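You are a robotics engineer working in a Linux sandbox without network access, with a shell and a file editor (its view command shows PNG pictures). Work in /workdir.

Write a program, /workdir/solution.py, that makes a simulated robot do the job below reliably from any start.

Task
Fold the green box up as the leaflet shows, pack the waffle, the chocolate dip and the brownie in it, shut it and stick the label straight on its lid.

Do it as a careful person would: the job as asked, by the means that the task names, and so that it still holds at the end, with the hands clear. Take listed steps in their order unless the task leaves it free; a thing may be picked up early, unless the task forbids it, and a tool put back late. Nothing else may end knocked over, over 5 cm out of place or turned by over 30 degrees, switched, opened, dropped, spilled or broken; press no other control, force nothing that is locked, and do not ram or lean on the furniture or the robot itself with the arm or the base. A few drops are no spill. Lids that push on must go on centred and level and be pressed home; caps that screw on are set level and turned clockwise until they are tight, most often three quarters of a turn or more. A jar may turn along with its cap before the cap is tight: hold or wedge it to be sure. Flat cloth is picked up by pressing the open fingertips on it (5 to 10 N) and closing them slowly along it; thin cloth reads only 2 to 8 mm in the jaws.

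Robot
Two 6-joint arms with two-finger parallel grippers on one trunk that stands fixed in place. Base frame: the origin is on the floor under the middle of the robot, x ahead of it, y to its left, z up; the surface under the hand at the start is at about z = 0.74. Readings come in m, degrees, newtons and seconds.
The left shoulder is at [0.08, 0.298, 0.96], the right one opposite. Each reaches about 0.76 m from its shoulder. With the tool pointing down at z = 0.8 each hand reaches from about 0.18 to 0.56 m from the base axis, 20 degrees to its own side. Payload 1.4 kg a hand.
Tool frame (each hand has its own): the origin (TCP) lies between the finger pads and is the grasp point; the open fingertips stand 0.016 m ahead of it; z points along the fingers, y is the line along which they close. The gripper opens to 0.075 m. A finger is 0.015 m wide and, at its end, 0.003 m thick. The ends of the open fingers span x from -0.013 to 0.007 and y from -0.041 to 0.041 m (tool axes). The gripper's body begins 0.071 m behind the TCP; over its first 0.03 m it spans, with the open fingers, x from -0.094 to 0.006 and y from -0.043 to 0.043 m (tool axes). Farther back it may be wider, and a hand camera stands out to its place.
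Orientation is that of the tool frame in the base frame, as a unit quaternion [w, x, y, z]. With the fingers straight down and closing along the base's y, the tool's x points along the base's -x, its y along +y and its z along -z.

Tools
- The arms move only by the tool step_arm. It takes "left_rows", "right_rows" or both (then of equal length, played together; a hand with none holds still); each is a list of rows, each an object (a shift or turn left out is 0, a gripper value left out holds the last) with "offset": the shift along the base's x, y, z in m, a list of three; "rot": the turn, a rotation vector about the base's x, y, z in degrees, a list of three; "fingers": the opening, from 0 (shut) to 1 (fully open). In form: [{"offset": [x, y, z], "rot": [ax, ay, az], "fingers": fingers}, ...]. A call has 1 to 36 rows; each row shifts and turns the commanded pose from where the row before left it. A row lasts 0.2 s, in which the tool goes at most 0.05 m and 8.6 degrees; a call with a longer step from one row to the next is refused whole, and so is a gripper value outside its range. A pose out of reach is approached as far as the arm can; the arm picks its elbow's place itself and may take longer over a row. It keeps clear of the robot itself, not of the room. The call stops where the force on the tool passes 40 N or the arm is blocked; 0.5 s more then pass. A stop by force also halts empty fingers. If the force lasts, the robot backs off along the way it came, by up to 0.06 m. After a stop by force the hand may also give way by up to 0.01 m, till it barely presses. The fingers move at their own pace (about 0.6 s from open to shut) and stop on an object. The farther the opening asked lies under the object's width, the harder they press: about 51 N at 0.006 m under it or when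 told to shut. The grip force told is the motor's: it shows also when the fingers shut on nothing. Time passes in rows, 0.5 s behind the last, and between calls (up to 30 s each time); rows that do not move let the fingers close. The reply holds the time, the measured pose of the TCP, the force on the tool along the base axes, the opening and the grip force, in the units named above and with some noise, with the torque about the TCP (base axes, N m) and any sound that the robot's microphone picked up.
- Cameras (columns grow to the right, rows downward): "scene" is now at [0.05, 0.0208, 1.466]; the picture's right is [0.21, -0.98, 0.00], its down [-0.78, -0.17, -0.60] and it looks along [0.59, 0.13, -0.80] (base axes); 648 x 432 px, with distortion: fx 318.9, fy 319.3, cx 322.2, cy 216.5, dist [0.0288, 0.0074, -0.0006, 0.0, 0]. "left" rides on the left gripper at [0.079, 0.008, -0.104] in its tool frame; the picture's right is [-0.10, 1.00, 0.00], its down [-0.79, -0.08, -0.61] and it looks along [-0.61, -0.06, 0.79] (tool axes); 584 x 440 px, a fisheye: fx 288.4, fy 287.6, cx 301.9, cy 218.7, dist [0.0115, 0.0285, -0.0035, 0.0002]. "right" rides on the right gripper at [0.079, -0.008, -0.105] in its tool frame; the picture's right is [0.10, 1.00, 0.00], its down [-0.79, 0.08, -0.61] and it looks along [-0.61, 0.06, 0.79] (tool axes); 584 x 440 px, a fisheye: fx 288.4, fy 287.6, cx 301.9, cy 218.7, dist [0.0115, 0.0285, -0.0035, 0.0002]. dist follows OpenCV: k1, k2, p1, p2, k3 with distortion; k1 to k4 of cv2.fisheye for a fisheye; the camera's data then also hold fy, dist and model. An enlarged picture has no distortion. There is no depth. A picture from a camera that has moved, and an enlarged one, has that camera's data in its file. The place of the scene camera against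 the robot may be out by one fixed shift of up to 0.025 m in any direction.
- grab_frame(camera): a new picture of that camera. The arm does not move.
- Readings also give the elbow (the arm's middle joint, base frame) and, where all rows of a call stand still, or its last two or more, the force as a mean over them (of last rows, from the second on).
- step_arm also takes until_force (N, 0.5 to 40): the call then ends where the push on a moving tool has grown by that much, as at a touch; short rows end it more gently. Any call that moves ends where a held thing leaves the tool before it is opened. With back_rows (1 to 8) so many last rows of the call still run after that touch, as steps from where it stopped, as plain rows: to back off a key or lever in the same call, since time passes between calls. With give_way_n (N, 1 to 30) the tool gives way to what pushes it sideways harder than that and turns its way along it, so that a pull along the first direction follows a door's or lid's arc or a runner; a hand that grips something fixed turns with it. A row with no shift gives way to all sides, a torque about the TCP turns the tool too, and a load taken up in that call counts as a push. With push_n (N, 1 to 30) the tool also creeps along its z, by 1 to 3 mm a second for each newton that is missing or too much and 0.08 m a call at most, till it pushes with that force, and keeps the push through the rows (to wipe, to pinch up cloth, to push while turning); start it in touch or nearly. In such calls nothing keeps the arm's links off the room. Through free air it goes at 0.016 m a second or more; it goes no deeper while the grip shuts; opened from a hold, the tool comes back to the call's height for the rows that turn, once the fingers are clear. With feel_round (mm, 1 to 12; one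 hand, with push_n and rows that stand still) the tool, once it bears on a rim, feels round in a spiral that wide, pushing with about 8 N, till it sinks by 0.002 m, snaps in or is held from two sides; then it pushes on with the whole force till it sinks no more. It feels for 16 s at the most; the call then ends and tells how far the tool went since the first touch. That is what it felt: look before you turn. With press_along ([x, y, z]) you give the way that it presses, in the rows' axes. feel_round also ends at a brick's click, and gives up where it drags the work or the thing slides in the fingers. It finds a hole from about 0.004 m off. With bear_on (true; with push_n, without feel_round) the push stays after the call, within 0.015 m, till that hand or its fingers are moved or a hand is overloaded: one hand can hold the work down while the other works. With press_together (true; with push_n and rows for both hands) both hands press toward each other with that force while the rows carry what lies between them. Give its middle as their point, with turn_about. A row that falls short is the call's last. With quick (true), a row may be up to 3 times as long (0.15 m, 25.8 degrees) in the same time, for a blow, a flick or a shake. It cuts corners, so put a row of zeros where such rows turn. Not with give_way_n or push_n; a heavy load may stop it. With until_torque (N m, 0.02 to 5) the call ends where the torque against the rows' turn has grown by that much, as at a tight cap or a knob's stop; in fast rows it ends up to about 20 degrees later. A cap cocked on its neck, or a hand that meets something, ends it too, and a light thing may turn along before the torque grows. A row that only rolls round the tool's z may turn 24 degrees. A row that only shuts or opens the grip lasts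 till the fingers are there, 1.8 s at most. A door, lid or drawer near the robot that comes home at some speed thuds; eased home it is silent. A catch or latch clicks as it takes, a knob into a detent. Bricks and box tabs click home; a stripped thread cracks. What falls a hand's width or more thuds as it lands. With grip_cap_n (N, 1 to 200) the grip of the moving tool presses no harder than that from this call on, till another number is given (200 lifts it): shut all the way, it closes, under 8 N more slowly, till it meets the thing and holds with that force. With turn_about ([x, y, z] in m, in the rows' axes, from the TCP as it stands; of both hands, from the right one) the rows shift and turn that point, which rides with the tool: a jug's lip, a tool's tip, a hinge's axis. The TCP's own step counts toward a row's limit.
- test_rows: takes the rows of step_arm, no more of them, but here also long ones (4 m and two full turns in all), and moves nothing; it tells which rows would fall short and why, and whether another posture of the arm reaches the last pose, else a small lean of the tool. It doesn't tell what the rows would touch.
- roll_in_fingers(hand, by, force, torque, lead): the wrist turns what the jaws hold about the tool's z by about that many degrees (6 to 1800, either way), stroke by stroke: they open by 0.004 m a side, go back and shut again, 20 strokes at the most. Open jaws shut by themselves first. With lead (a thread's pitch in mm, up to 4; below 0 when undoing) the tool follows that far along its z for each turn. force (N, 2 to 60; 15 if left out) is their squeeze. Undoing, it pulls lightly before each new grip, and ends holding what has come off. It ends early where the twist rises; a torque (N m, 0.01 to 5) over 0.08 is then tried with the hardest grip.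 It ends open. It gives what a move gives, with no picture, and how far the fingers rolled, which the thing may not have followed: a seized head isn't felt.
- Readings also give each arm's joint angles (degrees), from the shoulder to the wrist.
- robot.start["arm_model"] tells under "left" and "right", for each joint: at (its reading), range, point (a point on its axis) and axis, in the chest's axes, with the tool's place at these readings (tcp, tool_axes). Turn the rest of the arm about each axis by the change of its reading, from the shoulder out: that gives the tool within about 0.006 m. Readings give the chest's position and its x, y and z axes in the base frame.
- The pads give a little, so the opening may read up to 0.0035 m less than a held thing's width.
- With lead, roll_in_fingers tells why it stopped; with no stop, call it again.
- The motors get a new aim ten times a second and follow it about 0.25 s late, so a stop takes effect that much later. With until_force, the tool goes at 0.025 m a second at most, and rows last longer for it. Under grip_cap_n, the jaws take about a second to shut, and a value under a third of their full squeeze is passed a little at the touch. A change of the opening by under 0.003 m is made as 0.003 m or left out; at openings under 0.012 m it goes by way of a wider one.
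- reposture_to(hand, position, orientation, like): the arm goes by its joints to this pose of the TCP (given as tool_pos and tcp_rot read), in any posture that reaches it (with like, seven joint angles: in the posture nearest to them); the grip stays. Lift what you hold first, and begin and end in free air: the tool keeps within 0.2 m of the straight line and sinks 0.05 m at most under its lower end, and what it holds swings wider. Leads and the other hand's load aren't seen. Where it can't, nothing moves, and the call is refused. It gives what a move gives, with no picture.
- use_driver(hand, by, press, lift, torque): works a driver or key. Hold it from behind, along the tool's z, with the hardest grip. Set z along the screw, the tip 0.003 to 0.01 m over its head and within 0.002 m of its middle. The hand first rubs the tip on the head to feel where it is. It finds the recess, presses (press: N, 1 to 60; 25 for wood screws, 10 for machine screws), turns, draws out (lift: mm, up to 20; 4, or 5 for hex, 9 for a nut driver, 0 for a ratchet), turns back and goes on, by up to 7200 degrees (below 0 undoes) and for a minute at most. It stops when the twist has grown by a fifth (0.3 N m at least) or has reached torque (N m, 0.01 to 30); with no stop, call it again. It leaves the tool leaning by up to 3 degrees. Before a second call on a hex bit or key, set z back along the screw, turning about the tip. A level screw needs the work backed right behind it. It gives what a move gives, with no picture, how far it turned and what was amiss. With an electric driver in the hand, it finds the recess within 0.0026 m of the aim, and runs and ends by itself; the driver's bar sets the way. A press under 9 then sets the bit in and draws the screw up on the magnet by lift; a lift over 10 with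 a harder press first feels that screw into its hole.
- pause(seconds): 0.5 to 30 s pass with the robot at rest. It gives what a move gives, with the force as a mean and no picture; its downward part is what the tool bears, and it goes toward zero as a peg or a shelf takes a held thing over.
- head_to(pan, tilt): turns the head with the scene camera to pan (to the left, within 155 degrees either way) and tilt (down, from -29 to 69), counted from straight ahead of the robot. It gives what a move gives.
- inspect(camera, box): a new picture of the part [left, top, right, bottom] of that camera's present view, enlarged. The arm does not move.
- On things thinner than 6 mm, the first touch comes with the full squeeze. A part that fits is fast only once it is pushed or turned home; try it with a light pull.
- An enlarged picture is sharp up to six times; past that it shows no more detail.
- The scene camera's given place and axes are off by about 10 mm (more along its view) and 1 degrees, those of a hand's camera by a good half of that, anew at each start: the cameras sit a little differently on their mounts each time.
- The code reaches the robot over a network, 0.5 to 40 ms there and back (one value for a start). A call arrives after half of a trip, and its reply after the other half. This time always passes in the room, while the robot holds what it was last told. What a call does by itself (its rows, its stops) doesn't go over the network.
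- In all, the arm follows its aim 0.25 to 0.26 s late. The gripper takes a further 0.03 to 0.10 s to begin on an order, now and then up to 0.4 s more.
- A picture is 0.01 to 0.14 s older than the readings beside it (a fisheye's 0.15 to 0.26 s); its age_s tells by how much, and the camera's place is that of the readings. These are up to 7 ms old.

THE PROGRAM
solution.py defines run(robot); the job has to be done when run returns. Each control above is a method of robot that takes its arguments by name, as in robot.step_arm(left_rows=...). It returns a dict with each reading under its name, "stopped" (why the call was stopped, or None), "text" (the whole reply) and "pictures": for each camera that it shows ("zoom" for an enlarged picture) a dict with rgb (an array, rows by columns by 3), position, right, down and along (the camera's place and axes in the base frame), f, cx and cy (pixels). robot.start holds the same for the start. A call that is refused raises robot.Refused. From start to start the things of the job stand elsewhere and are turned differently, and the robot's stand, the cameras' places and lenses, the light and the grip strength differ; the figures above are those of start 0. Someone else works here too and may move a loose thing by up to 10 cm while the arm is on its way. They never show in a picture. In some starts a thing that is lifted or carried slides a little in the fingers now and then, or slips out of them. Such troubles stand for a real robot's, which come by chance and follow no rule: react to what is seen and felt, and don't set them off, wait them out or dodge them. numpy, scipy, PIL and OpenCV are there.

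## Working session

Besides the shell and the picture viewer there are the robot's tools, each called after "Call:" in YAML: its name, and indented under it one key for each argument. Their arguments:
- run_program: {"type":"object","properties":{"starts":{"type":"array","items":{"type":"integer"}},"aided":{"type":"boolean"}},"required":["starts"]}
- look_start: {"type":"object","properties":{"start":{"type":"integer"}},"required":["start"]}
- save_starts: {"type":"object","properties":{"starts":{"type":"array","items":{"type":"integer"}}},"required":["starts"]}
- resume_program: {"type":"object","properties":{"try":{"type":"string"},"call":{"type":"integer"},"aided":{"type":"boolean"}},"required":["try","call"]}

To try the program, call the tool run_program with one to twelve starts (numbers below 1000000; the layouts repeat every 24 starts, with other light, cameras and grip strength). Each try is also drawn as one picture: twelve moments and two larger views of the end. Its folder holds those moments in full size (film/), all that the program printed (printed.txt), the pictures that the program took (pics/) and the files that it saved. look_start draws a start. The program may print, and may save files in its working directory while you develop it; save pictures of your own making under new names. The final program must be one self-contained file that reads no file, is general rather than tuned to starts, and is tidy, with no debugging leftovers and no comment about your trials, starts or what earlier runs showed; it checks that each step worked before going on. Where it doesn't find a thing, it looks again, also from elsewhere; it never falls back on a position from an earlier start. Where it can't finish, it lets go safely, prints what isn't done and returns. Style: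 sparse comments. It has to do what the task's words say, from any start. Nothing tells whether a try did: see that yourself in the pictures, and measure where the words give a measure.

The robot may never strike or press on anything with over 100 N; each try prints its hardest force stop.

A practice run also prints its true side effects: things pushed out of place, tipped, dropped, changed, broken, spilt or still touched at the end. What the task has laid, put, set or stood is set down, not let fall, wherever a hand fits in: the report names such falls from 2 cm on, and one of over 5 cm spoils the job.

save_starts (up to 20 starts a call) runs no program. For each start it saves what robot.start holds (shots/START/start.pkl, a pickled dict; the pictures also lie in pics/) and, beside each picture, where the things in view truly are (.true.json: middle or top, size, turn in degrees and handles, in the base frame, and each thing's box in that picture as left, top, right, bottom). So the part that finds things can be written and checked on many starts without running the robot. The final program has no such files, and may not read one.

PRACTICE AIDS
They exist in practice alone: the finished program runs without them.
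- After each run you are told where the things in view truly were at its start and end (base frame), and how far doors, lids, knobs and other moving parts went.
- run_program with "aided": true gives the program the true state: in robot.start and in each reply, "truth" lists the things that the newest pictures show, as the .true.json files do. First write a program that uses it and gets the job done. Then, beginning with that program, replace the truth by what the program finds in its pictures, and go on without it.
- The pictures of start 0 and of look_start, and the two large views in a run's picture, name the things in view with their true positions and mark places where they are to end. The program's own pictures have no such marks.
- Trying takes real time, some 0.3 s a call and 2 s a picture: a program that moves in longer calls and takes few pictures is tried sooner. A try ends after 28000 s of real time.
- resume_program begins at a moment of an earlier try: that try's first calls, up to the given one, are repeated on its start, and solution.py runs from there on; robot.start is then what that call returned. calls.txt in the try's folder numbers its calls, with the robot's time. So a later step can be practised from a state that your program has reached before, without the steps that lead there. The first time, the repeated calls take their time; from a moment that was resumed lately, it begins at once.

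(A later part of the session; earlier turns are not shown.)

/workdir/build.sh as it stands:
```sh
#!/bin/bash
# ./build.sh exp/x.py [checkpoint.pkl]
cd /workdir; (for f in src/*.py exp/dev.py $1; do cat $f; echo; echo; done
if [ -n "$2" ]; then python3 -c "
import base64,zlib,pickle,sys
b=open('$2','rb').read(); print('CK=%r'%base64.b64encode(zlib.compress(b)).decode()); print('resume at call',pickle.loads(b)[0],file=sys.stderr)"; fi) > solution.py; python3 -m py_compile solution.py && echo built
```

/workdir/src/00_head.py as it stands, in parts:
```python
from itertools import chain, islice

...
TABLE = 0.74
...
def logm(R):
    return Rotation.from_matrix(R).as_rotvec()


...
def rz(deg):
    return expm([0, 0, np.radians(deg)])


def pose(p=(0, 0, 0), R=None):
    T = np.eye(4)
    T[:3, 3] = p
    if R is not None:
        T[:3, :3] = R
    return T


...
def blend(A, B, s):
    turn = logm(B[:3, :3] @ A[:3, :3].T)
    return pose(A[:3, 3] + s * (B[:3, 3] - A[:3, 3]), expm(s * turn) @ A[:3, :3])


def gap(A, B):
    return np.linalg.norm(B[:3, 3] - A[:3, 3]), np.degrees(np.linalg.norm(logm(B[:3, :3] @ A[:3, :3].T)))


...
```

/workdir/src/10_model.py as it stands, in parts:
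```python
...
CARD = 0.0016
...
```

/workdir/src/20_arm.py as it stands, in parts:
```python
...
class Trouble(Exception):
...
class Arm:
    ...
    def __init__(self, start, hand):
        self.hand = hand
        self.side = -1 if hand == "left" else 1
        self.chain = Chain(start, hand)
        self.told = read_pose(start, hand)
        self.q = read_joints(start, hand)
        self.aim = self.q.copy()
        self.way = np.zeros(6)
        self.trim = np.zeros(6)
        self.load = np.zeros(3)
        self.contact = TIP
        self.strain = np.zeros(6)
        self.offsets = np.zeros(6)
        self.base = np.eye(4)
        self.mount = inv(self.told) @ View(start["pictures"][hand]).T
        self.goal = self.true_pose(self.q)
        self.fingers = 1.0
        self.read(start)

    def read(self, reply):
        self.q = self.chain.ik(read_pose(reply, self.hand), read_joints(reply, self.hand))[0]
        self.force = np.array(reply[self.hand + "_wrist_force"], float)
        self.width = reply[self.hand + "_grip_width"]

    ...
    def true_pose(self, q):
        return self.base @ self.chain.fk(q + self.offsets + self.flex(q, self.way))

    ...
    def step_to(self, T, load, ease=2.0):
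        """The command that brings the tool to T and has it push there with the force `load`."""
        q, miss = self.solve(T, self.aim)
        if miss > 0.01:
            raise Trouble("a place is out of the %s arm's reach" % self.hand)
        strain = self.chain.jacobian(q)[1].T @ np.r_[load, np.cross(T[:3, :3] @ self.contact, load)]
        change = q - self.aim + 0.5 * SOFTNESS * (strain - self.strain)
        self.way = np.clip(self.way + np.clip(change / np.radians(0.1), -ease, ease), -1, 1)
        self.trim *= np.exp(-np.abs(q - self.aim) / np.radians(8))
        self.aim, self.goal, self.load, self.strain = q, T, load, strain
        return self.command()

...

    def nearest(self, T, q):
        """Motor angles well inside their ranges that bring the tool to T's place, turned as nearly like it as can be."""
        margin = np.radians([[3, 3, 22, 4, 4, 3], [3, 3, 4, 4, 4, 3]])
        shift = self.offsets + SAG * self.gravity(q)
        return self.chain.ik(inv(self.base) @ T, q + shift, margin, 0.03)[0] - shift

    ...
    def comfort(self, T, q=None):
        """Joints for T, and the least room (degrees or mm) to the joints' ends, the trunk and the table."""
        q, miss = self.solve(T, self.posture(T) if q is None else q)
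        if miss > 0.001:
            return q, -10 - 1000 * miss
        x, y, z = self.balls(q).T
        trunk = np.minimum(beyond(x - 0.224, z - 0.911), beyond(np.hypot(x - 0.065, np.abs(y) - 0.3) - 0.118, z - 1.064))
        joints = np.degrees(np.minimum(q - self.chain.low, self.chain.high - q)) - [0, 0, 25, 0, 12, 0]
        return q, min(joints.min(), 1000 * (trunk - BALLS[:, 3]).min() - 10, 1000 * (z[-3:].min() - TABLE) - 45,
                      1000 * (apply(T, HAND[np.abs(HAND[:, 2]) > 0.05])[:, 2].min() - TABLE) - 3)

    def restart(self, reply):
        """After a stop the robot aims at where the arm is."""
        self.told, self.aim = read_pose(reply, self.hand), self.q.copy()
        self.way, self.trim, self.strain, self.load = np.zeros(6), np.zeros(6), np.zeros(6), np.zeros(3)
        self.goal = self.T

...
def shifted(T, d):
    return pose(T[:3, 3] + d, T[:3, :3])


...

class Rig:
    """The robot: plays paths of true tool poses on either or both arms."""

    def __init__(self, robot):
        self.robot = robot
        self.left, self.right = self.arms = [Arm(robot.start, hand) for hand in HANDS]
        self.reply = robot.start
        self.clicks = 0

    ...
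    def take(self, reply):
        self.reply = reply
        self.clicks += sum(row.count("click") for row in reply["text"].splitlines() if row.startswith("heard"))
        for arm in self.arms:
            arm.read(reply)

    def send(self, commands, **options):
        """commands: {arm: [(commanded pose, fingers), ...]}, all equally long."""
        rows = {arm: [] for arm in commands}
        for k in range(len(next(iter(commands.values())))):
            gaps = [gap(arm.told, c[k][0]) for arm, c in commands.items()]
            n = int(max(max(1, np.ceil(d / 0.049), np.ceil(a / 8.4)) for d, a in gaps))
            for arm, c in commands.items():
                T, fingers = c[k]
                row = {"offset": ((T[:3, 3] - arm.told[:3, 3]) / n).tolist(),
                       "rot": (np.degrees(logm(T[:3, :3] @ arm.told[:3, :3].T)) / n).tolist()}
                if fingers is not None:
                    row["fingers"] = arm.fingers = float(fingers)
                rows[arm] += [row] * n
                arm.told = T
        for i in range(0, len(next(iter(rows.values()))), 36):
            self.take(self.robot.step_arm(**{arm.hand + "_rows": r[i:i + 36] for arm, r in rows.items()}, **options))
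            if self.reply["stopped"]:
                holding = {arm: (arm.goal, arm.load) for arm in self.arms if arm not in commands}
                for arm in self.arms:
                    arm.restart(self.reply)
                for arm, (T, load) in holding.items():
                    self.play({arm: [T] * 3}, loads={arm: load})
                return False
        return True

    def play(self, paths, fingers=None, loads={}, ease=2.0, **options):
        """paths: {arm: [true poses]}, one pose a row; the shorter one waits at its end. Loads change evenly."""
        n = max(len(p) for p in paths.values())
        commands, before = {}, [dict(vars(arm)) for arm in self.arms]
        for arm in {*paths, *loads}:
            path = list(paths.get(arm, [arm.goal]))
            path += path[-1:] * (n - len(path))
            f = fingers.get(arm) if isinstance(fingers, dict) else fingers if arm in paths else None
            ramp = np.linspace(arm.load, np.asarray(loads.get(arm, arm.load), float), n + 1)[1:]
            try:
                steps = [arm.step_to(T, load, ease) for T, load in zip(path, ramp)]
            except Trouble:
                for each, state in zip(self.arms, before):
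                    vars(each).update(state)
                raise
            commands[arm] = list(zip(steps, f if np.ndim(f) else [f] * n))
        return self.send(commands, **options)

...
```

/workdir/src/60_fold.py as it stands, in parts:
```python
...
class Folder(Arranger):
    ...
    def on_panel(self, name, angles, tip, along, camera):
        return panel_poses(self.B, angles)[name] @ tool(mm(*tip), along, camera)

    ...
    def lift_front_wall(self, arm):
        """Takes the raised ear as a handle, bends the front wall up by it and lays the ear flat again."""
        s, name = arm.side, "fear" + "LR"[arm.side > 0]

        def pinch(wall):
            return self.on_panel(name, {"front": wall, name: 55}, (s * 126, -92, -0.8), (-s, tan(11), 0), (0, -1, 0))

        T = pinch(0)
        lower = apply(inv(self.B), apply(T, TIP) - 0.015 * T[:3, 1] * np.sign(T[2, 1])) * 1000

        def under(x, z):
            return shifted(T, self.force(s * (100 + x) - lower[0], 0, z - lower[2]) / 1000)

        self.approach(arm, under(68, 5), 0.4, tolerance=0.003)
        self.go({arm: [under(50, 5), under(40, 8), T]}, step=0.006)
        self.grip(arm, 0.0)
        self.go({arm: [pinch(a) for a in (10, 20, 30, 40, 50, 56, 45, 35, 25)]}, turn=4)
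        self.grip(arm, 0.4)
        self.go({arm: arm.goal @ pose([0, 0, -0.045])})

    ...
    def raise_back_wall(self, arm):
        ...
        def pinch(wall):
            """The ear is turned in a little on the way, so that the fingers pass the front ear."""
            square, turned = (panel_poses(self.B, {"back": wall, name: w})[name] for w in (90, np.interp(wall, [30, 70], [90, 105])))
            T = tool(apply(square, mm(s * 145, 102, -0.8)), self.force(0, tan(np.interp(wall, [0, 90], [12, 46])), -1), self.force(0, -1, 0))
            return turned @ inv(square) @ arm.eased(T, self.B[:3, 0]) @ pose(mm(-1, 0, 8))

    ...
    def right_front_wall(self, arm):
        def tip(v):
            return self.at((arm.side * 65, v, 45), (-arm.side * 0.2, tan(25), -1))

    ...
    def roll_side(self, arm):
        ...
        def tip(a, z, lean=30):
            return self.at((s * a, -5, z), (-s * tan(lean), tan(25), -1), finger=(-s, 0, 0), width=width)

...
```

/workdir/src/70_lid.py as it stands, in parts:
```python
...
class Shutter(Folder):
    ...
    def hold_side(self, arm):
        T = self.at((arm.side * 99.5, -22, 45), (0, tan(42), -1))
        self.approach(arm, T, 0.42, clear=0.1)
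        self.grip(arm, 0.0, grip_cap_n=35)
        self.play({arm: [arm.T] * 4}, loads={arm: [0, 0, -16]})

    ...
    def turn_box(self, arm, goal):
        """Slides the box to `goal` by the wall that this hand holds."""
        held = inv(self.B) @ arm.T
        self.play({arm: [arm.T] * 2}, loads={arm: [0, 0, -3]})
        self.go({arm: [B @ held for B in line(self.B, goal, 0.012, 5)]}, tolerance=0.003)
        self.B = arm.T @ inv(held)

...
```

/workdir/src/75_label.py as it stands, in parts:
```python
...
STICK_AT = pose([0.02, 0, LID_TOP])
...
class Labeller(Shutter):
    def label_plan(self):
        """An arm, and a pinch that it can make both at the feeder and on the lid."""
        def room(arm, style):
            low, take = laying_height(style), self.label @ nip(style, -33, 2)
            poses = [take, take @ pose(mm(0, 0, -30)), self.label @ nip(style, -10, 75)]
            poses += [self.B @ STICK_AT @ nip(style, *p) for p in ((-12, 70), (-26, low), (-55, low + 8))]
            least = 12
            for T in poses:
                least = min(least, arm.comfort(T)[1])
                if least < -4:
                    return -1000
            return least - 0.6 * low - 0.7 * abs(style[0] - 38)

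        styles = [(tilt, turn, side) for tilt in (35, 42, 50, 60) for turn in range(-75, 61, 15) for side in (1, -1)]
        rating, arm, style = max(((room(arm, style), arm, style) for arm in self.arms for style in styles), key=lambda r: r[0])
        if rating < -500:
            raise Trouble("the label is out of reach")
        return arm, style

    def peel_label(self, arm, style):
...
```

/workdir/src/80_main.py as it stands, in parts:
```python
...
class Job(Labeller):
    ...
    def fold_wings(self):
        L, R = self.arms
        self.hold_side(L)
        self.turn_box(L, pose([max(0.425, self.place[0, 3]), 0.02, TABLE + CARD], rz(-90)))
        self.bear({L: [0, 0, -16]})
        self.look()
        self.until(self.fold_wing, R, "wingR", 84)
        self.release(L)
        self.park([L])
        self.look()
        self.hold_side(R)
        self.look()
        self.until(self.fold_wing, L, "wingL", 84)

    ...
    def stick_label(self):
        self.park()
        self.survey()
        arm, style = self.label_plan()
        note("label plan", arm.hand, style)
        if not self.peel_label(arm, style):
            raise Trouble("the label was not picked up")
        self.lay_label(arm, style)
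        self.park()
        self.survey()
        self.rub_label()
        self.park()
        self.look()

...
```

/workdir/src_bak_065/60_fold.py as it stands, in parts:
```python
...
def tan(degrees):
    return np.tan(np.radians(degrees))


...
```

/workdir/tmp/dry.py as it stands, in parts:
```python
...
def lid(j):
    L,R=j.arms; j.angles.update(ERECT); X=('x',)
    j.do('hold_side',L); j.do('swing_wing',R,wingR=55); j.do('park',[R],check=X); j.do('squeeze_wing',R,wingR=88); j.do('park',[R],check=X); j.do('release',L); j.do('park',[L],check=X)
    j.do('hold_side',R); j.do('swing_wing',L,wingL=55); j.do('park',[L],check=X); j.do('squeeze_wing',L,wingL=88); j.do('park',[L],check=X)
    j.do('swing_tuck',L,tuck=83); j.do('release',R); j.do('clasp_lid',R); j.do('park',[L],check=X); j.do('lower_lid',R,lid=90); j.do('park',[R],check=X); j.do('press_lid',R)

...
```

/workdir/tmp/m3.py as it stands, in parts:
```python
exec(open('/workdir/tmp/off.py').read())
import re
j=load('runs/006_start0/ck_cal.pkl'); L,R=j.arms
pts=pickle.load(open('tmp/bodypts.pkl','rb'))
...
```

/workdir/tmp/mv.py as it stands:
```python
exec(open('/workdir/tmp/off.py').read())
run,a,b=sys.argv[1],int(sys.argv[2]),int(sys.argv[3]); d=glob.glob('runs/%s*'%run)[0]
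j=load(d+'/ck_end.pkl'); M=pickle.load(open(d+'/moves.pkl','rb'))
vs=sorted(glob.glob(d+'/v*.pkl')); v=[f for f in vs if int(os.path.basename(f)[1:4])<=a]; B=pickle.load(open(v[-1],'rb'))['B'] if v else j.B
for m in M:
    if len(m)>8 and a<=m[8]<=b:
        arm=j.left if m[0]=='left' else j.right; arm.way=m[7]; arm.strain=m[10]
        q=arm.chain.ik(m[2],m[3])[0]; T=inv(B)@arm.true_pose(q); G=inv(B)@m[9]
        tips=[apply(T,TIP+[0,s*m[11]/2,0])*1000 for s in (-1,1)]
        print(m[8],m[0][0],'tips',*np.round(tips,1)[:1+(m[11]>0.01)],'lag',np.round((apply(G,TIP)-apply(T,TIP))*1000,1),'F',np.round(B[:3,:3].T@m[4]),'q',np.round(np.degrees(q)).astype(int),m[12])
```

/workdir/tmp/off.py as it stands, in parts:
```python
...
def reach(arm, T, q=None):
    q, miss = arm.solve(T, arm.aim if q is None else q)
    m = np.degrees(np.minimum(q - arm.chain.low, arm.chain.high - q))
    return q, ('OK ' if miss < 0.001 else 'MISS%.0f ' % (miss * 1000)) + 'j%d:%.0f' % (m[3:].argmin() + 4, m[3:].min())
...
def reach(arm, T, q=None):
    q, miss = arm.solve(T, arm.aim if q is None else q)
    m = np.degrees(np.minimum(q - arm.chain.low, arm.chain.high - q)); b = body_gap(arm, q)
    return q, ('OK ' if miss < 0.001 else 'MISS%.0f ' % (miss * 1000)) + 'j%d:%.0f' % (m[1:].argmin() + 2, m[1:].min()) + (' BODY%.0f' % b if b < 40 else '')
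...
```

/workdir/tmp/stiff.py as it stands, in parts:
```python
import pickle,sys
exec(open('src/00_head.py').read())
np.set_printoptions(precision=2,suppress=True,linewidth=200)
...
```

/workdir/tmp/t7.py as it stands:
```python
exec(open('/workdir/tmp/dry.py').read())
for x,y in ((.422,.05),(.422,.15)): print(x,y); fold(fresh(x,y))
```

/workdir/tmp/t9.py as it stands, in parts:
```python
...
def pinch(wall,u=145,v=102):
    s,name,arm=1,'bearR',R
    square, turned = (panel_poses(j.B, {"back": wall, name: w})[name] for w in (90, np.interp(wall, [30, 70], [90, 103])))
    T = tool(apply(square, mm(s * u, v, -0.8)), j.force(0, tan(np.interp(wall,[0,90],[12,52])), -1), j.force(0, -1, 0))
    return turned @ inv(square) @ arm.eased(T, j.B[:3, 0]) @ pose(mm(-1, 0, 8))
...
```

```bash
cd /workdir && python3 - <<'EOF'
def sub(f,a,b,n=1):
    s=open(f).read(); assert s.count(a)>=1,(f,a); open(f,'w').write(s.replace(a,b) if n==0 else s.replace(a,b,n))
sub('src/20_arm.py','''        if miss > 0.01:
            raise Trouble("a place is out of the %s arm's reach" % self.hand)
''','''        if miss > 0.001:
            q = self.nearest(T, self.aim, 0.35)
            d, a = gap(self.true_pose(q), T)
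            if d > 0.012 or a > 20:
                raise Trouble("a place is out of the %s arm's reach" % self.hand)
''')
sub('src/20_arm.py','''    def nearest(self, T, q):''','''    def nearest(self, T, q, shy=1.0):''')
sub('src/20_arm.py','''margin = np.radians([[3, 3, 22, 4, 4, 3], [3, 3, 4, 4, 4, 3]])''','''margin = shy * np.radians([[3, 3, 22, 4, 4, 3], [3, 3, 4, 4, 4, 3]])''')
sub('src/60_fold.py','''        def pinch(wall):
            return self.on_panel(name, {"front": wall, name: 55}, (s * 126, -92, -0.8), (-s, tan(11), 0), (0, -1, 0))

        T = pinch(0)
''','''        def leaning(wall, lean):
            return self.on_panel(name, {"front": wall, name: 55}, (s * 126, -92, -0.8), (-s, tan(lean), 0), (0, -1, 0))

        lean = max((12, 15, 18, 21), key=lambda lean: min(arm.comfort(leaning(wall, lean))[1] for wall in (0, 56)))
        T = leaning(0, lean)
''')
sub('src/60_fold.py','''[pinch(a) for a in (10, 20, 30, 40, 50, 56, 45, 35, 25)]''','''[leaning(a, lean) for a in (10, 20, 30, 40, 50, 56, 45, 35, 25)]''')
sub('src/60_fold.py','''[30, 70], [90, 105]''','''[30, 70], [90, 103]''')
sub('src/60_fold.py','''[0, 90], [12, 46]''','''[0, 90], [12, 52]''')
sub('src/60_fold.py','''(-s * tan(lean), tan(25), -1), finger=(-s, 0, 0), width=width)''','''(-s * tan(lean), tan(25 + min(lean, 0) / 3), -1), finger=(-s, 0, 0), width=width)''')
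sub('src/80_main.py','''        self.hold_side(L)
        self.turn_box(L, pose([max(0.425, self.place[0, 3]), 0.02, TABLE + CARD], rz(-90)))
''','''        places = [pose([x, 0.02, TABLE + CARD], rz(-90)) for x in max(0.425, self.place[0, 3]) + np.array([0, 0.015, 0.03])]
        self.hold_side(L)
        self.turn_box(L, next((B for B in places if self.label_plan(B)), places[0]))
''')
sub('src/80_main.py','''        arm, style = self.label_plan()
''','''        arm, style = self.label_plan(self.B) or (self.right, (40, 45, 1))
''')
sub('src/75_label.py','''    def label_plan(self):
        """An arm, and a pinch that it can make both at the feeder and on the lid."""''','''    def label_plan(self, B):
        """An arm, and a pinch that it can make both at the feeder and on the lid of a box at B; None if there is none."""''')
sub('src/75_label.py','''poses += [self.B @ STICK_AT''','''poses += [B @ STICK_AT''')
sub('src/75_label.py','''        if rating < -500:
            raise Trouble("the label is out of reach")
        return arm, style
''','''        return (arm, style) if rating > -500 else None
''')
EOF
grep -n "def label_plan" -A22 src/75_label.py; python3 tmp/t7.py; cat tmp/t4.py
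```

```text
26:    def label_plan(self, B):
27-        """An arm, and a pinch that it can make both at the feeder and on the lid of a box at B; None if there is none."""
28-        def room(arm, style):
29-            low, take = laying_height(style), self.label @ nip(style, -33, 2)
30-            poses = [take, take @ pose(mm(0, 0, -30)), self.label @ nip(style, -10, 75)]
31-            poses += [B @ STICK_AT @ nip(style, *p) for p in ((-12, 70), (-26, low), (-55, low + 8))]
32-            least = 12
33-            for T in poses:
34-                least = min(least, arm.comfort(T)[1])
35-                if least < -4:
36-                    return -1000
37-            return least - 0.6 * low - 0.7 * abs(style[0] - 38)
38-
39-        styles = [(tilt, turn, side) for tilt in (35, 42, 50, 60) for turn in range(-75, 61, 15) for side in (1, -1)]
40-        rating, arm, style = max(((room(arm, style), arm, style) for arm in self.arms for style in styles), key=lambda r: r[0])
41-        return (arm, style) if rating > -500 else None
42-
43-    def peel_label(self, arm, style):
44-        self.approach(arm, self.label @ nip(style, -33, 2) @ pose(mm(0, 0, -30)), 0.35, clear=0.12, tolerance=0.003)
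45-        before = self.label
46-        if not self.look_at_label(arm) or gap(before, self.label)[0] > 0.01:
47-            return False
48-        self.go({arm: self.label @ nip(style, -33, 2)}, step=0.006, tolerance=0.001)
0.422 0.05
  hold                 rows  30 lim (8, 'r', 4, np.float64(0.0)) body 73 arms 99  
  crease_back_ear      rows  71 lim (7, 'l', 4, np.float64(0.0)) body 96 arms 36  
  park                 rows  13 lim (5, 'l', 4, np.float64(0.0)) body 91 arms 81  
  lift_front_ear       rows  48 lim (8, 'l', 4, np.float64(0.0)) body 60 arms 99  
  park                 rows  11 lim (8, 'l', 4, np.float64(0.0)) body 60 arms 99  
  lift_front_wall      rows  60 lim (6, 'l', 4, np.float64(0.0)) body 34 arms 99  
  park                 rows  11 lim (7, 'l', 4, np.float64(0.0)) body 80 arms 99  
  flatten_front_ear    rows  37 lim (8, 'l', 4, np.float64(0.0)) body 55 arms 99  
  park                 rows  12 lim (8, 'l', 4, np.float64(0.0)) body 64 arms 99  
  overbend_front_wall  rows  70 lim (8, 'l', 4, np.float64(0.0)) body 6 arms 1  
  park                 rows  19 lim (8, 'l', 4, np.float64(0.0)) body 61 arms 65  
  crease_front_ear     rows  59 lim (8, 'l', 4, np.float64(0.0)) body 26 arms 47  
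  park                 rows  11 lim (8, 'l', 4, np.float64(0.0)) body 76 arms 99  
  lift_side            rows  84 lim (8, 'l', 4, np.float64(0.0)) body 93 arms 65  
  park                 rows   9 lim (8, 'l', 4, np.float64(0.0)) body 93 arms 99  
  let_go               rows   7 lim (36, 'r', 4, np.float64(0.0)) body 99 arms 99  
  park                 rows  16 lim (8, 'r', 4, np.float64(0.0)) body 78 arms 99  
  hold                 rows  28 lim (8, 'l', 4, np.float64(0.0)) body 61 arms 99  
  crease_back_ear      rows  73 lim (8, 'r', 4, np.float64(0.0)) body 85 arms 5  
  park                 rows  15 lim (8, 'r', 4, np.float64(0.0)) body 99 arms 55  
  crease_front_ear     rows  61 lim (8, 'r', 4, np.float64(0.0)) body 38 arms 37  
  park                 rows  13 lim (8, 'r', 4, np.float64(0.0)) body 72 arms 90  
  lift_side            rows  86 lim (8, 'r', 4, np.float64(0.0)) body 80 arms 37  
  park                 rows  11 lim (8, 'r', 4, np.float64(0.0)) body 82 arms 99  
  right_front_wall     rows  35 lim (8, 'r', 4, np.float64(0.0)) body -2 arms 52  
  park                 rows  14 lim (8, 'r', 4, np.float64(0.0)) body 39 arms 70  
  raise_back_wall      rows  53 lim (8, 'r', 4, np.float64(0.0)) body 81 arms 10  
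  park                 rows  12 lim (8, 'l', 4, np.float64(0.0)) body 45 arms 22  
  roll_side            rows 103 lim (8, 'l', 4, np.float64(0.0)) body 97 arms 10  
  release              rows   8 lim (43, 'r', 5, np.float64(0.0)) body 71 arms 42  
  park                 rows  15 lim (8, 'r', 4, np.float64(0.0)) body 38 arms 59  
  roll_side            rows 105 lim (8, 'r', 4, np.float64(0.0)) body 81 arms 21  
0.422 0.15
  hold                 rows  30 lim (8, 'r', 4, np.float64(0.0)) body 99 arms 99  
  crease_back_ear      rows  69 lim (8, 'l', 4, np.float64(0.0)) body 99 arms 31  
  park                 rows  12 lim (2, 'l', 4, np.float64(0.0)) body 99 arms 81  
  lift_front_ear       rows  46 lim (8, 'l', 4, np.float64(0.0)) body 64 arms 98  
  park                 rows   9 lim (8, 'l', 4, np.float64(0.0)) body 77 arms 99  
  lift_front_wall      rows  58 lim (7, 'l', 4, np.float64(0.0)) body 23 arms 99  
  park                 rows   9 lim (8, 'l', 4, np.float64(0.0)) body 92 arms 99  
  flatten_front_ear    rows  35 lim (8, 'l', 4, np.float64(0.0)) body 54 arms 99  
  park                 rows  10 lim (8, 'l', 4, np.float64(0.0)) body 76 arms 99  
  overbend_front_wall  rows  70 lim (8, 'l', 4, np.float64(0.0)) body 4 arms 1  
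  park                 rows  19 lim (8, 'l', 4, np.float64(0.0)) body 79 arms 79  
  crease_front_ear     rows  58 lim (8, 'l', 4, np.float64(0.0)) body 1 arms 47  
  park                 rows   9 lim (8, 'l', 4, np.float64(0.0)) body 87 arms 99  
  lift_side            rows  83 lim (8, 'l', 4, np.float64(0.0)) body 99 arms 64  
  park                 rows   7 lim (8, 'l', 4, np.float64(0.0)) body 99 arms 99  
  let_go               rows   7 lim (22, 'r', 4, np.float64(0.0)) body 99 arms 99  
  park                 rows  16 lim (8, 'r', 4, np.float64(0.0)) body 99 arms 99  
  hold                 rows  26 lim (8, 'l', 4, np.float64(0.0)) body 72 arms 99  
  crease_back_ear      rows  75 lim (8, 'r', 4, np.float64(0.0)) body 73 arms 2  
  park                 rows  17 lim (8, 'r', 4, np.float64(0.0)) body 99 arms 55  
  crease_front_ear     rows  64 lim (0, 'r', 6, np.float64(3.8)) body 39 arms 37  
  park                 rows  16 lim (8, 'r', 4, np.float64(0.0)) body 68 arms 99  
  lift_side            rows  88 lim (8, 'r', 4, np.float64(0.0)) body 72 arms 39  
  park                 rows  13 lim (8, 'r', 4, np.float64(0.0)) body 73 arms 99  
  right_front_wall     rows  38 lim (8, 'r', 4, np.float64(0.0)) body -1 arms 53  
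  park                 rows  17 lim (8, 'r', 4, np.float64(0.0)) body 40 arms 73  
  raise_back_wall      rows  55 lim (8, 'r', 4, np.float64(0.0)) body 69 arms 14  
  park                 rows  10 lim (8, 'l', 4, np.float64(0.0)) body 55 arms 15  
  roll_side            rows 103 lim (8, 'l', 4, np.float64(0.0)) body 99 arms 17  
  release              rows   8 lim (40, 'r', 5, np.float64(0.0)) body 69 arms 49  
  park                 rows  18 lim (8, 'r', 4, np.float64(0.0)) body 37 arms 35  
  roll_side            rows 107 lim (8, 'r', 4, np.float64(0.0)) body 68 arms 27  
exec(open('/workdir/tmp/plan.py').read().split("for s in (map")[0])
for s in range(24):
    t=truth(s); P=lambda k,z=TABLE: pose([*t[k]['centre'][:2],z],rz(t[k]['yaw']))
    j.B=pose([max(.425,EDGE[s]+.07),.02,TABLE+CARD],rz(-90)); j.label=P('label',0.815); t0=time.time()
    try: a,st=j.label_plan(); print(s,a.hand[0],st,round(laying_height(st)),round(a.comfort(j.label@nip(st,-33,2))[1]),round(a.comfort(j.B@STICK_AT@nip(st,-26,20))[1]),'%.1fs'%(time.time()-t0),end=' | ')
    except Trouble as e: print(s,e)
```

```bash
cd /workdir && cat runs/*/log.txt | grep -h "TEXT\|STOPPED" | sed 's/^\[[0-9]*\] //' | sed 's/[0-9.-]\+/N/g' | sort | uniq -c | sort -rn | cut -c1-420 | head -30
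```

```text
     42 TEXT ['stops so far: N, the hardest at N N']
      4 TEXT ['stops so far: N, the hardest at N N', 'stopped in row N (right hand): the force on the tool passed its limit at N N (the readings are from after the stop); the commanded pose is now the measured one']
      4 TEXT ['left hand out of reach, approached as far as the arm can: row N (row N: the arm would meet the other arm; short by N m and N degrees)']
      4 TEXT ['heard: click, click']
      4 STOPPED stopped in row N (right hand): the force on the tool passed its limit at N N (the readings are from after the stop); the commanded pose is now the measured one
      3 TEXT ['right hand out of reach, approached as far as the arm can: row N (row N: the arm would meet the other arm; short by N m and N degrees)']
      3 TEXT ["right hand out of reach, approached as far as the arm can: row N (row N: the arm would meet the robot's body; short by N m and N degrees)"]
      3 TEXT ["left hand out of reach, approached as far as the arm can: row N (row N: the arm would meet the robot's body; short by N m and N degrees)"]
      1 TEXT ['stops so far: N, the hardest at N N', 'stopped in row N (left hand): the force on the tool passed its limit at N N (the readings are from after the stop); the commanded pose is now the measured one']
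      1 TEXT ['stopped in row N (left hand): the held thing left the tool; the commanded pose is now the measured one']
      1 TEXT ["left hand out of reach, approached as far as the arm can: row N (row N: the arm can't take that pose from this posture; short by N m and N degrees)"]
      1 STOPPED stopped in row N (left hand): the held thing left the tool; the commanded pose is now the measured one
      1 STOPPED stopped in row N (left hand): the force on the tool passed its limit at N N (the readings are from after the stop); the commanded pose is now the measured one
```

```bash
cd /workdir && grep -H "out of reach" runs/*/log.txt | cut -c1-260
```

```text
runs/011_start0/log.txt:[78] TEXT ['left hand out of reach, approached as far as the arm can: row 17 (row 17: the arm would meet the other arm; short by 0.018 m and 5.0 degrees)']
runs/011_start0/log.txt:[79] TEXT ['left hand out of reach, approached as far as the arm can: row 1 (row 1: the arm would meet the other arm; short by 0.017 m and 3.0 degrees)']
runs/011_start0/log.txt:[80] TEXT ['left hand out of reach, approached as far as the arm can: row 1 (row 1: the arm would meet the other arm; short by 0.014 m and 2.0 degrees)']
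runs/020_start0/log.txt:[88] TEXT ['left hand out of reach, approached as far as the arm can: row 5 (row 5: the arm would meet the other arm; short by 0.007 m and 1.0 degrees)']
runs/024_start0/log.txt:[78] TEXT ["left hand out of reach, approached as far as the arm can: row 6 (row 6: the arm would meet the robot's body; short by 0.004 m and 5.0 degrees)"]
runs/024_start0/log.txt:[79] TEXT ["left hand out of reach, approached as far as the arm can: row 1 (row 1: the arm would meet the robot's body; short by 0.014 m and 3.0 degrees)"]
runs/039_start0/log.txt:[219] TEXT ["left hand out of reach, approached as far as the arm can: row 1 (row 1: the arm can't take that pose from this posture; short by 0.0 m and 3.0 degrees)"]
runs/053_start0/log.txt:[352] TEXT ['right hand out of reach, approached as far as the arm can: row 17 (row 17: the arm would meet the other arm; short by 0.028 m and 6.0 degrees)']
runs/053_start0/log.txt:[353] TEXT ['right hand out of reach, approached as far as the arm can: row 1 (row 1: the arm would meet the other arm; short by 0.014 m and 3.0 degrees)']
runs/053_start0/log.txt:[354] TEXT ['right hand out of reach, approached as far as the arm can: row 1 (row 1: the arm would meet the other arm; short by 0.024 m and 5.0 degrees)']
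runs/059_start0/log.txt:[272] TEXT ["left hand out of reach, approached as far as the arm can: row 4 (row 4: the arm would meet the robot's body; short by 0.004 m and 1.0 degrees)"]
runs/060_start0/log.txt:[385] TEXT ["right hand out of reach, approached as far as the arm can: row 2 (row 2: the arm would meet the robot's body; short by 0.003 m and 2.0 degrees)"]
runs/060_start0/log.txt:[387] TEXT ["right hand out of reach, approached as far as the arm can: row 1 (row 1: the arm would meet the robot's body; short by 0.006 m and 4.0 degrees)"]
runs/060_start0/log.txt:[389] TEXT ["right hand out of reach, approached as far as the arm can: row 1 (row 1: the arm would meet the robot's body; short by 0.016 m and 2.0 degrees)"]
```

```bash
cd /workdir && for x in 011:78 011:79 011:80 053:352 053:353 053:354 060:385 060:386 060:387 060:389 059:272; do r=${x%:*}; c=${x#*:}; grep -h "^ *$c[ :.]" runs/${r}_start0/calls.txt | cut -c1-200; done; python3 tmp/mv.py 060 383 391
```

```text
78 100.5 s step_arm
79 101.2 s step_arm
80 102.0 s step_arm
352 557.0 s step_arm
353 557.7 s step_arm
354 558.5 s step_arm
385 590.7 s step_arm
386 590.7 s inspect
387 592.0 s step_arm
389 592.8 s step_arm
272 425.2 s step_arm
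```

```bash
cd /workdir && python3 - <<'EOF'
s=open('src/20_arm.py').read()
a=s.index('    def send(self, commands'); b=s.index('    def play(self, paths')
new='''    def send(self, commands, **options):
        """commands: {arm: [(commanded pose, fingers), ...]}, all equally long. False if the robot stopped or fell short."""
        tracks = {arm: [(arm.told, None)] for arm in commands}
        for stage in zip(*commands.values()):
            gaps = [gap(track[-1][0], T) for track, (T, _) in zip(tracks.values(), stage)]
            n = int(max(max(1, np.ceil(d / 0.049), np.ceil(a / 8.4)) for d, a in gaps))
            for track, (T, fingers) in zip(tracks.values(), stage):
                track += [(blend(track[-1][0], T, (i + 1) / n), fingers) for i in range(n)]
        total = len(track) - 1
        count = min(total, 36)
        self.take(self.robot.step_arm(**{arm.hand + "_rows": [as_row(A, *b) for (A, _), b in zip(track, track[1:count + 1])]
                                         for arm, track in tracks.items()}, **options))
        if self.reply["stopped"]:
            holding = {arm: (arm.goal, arm.load) for arm in self.arms if arm not in commands}
            for arm in self.arms:
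                arm.restart(self.reply)
            for arm, (T, load) in holding.items():
                self.play({arm: [T] * 3}, loads={arm: load})
            return False
        short = {hand: (int(row), 1000 * float(d) + float(a)) for hand, row, d, a in SHORTFALL.findall(self.reply["text"])}
        count = min([count] + [row for row, _ in short.values()])
        for arm, track in tracks.items():
            before, arm.told = track[count - 1][0], track[count][0]
            if arm.hand in short:
                arm.told = blend(arm.told, before, min(1.0, short[arm.hand][1] / (gap(before, arm.told) @ np.array([1000, 1]) + 0.01)))
        if count < total:
            return self.send({arm: track[count + 1:] for arm, track in tracks.items()}, **options)
        return not short

'''
s=s[:a]+new+s[b:]
s=s.replace('''class Rig:''','''SHORTFALL = re.compile(r"(left|right) hand out of reach.*?\\(row (\\d+):.*?short by ([\\d.]+) m and ([\\d.]+) deg")


def as_row(A, B, fingers):
    row = {"offset": (B[:3, 3] - A[:3, 3]).tolist(), "rot": np.degrees(logm(B[:3, :3] @ A[:3, :3].T)).tolist()}
    return row if fingers is None else {**row, "fingers": float(fingers)}


class Rig:''')
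s=s.replace("        self.fingers = 1.0\n","")
open('src/20_arm.py','w').write(s)
s=open('src/00_head.py').read().replace("from itertools import","import re\nfrom itertools import"); open('src/00_head.py','w').write(s)
s=open('src/60_fold.py').read().replace("(-arm.side * 0.2, tan(25), -1))","(-arm.side * 0.2, tan(25), -1), (arm.side, 0, 0))"); open('src/60_fold.py','w').write(s)
s=open('tmp/t4.py').read().replace("j.label_plan()","j.label_plan(j.B) or j.label_plan(shifted(j.B,[.015,0,0])) or j.label_plan(shifted(j.B,[.03,0,0]))"); open('tmp/t4.py','w').write(s)
EOF
grep -n "\.fingers" src/*.py exp/aid.py exp/dev.py; python3 tmp/t7.py | grep "right_front"; python3 tmp/t4.py
```

```text
  right_front_wall     rows  41 lim (8, 'r', 4, np.float64(0.0)) body 26 arms 35  
  right_front_wall     rows  41 lim (8, 'r', 4, np.float64(0.0)) body 23 arms 19  
0 l (42, -30, 1) 20 19 12 2.6s | 1 l (35, -15, 1) 20 32 20 2.9s | 2 r (35, -30, -1) 20 13 16 3.4s | 3 l (50, -75, 1) 20 2 7 2.6s | 4 r (35, -30, -1) 20 11 16 3.7s | 5 l (35, -15, 1) 20 38 20 3.1s | 6 l (50, -75, 1) 20 -3 7 1.6s | 7 r (35, -15, -1) 20 23 20 2.9s | 8 r (42, 30, 1) 20 11 5 3.1s | 9 r (42, -15, -1) 20 21 27 3.9s | 10 r (35, -30, -1) 20 15 16 2.4s | 11 r (35, 15, 1) 20 20 3 6.7s | 12 r (35, -15, -1) 20 40 20 3.6s | 13 r (35, -30, -1) 20 8 16 2.9s | 14 r (42, 45, 1) 20 15 7 3.1s | 15 r (42, 45, 1) 20 15 7 2.9s | 16 r (42, -30, -1) 20 12 14 1.8s | 17 r (35, -15, -1) 20 20 20 4.0s | 18 r (35, -15, -1) 20 19 20 3.4s | 19 r (42, 15, -1) 20 15 25 3.5s | 20 r (35, -30, -1) 20 17 16 3.2s | 21 r (35, -15, -1) 20 17 21 3.7s | 22 r (42, 45, 1) 20 18 7 2.4s | 23 r (42, 45, 1) 20 18 7 2.5s | 
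```

```bash
cd /workdir && ./build.sh exp/aid.py && cp -r src src_bak_070
```

```text
built
```

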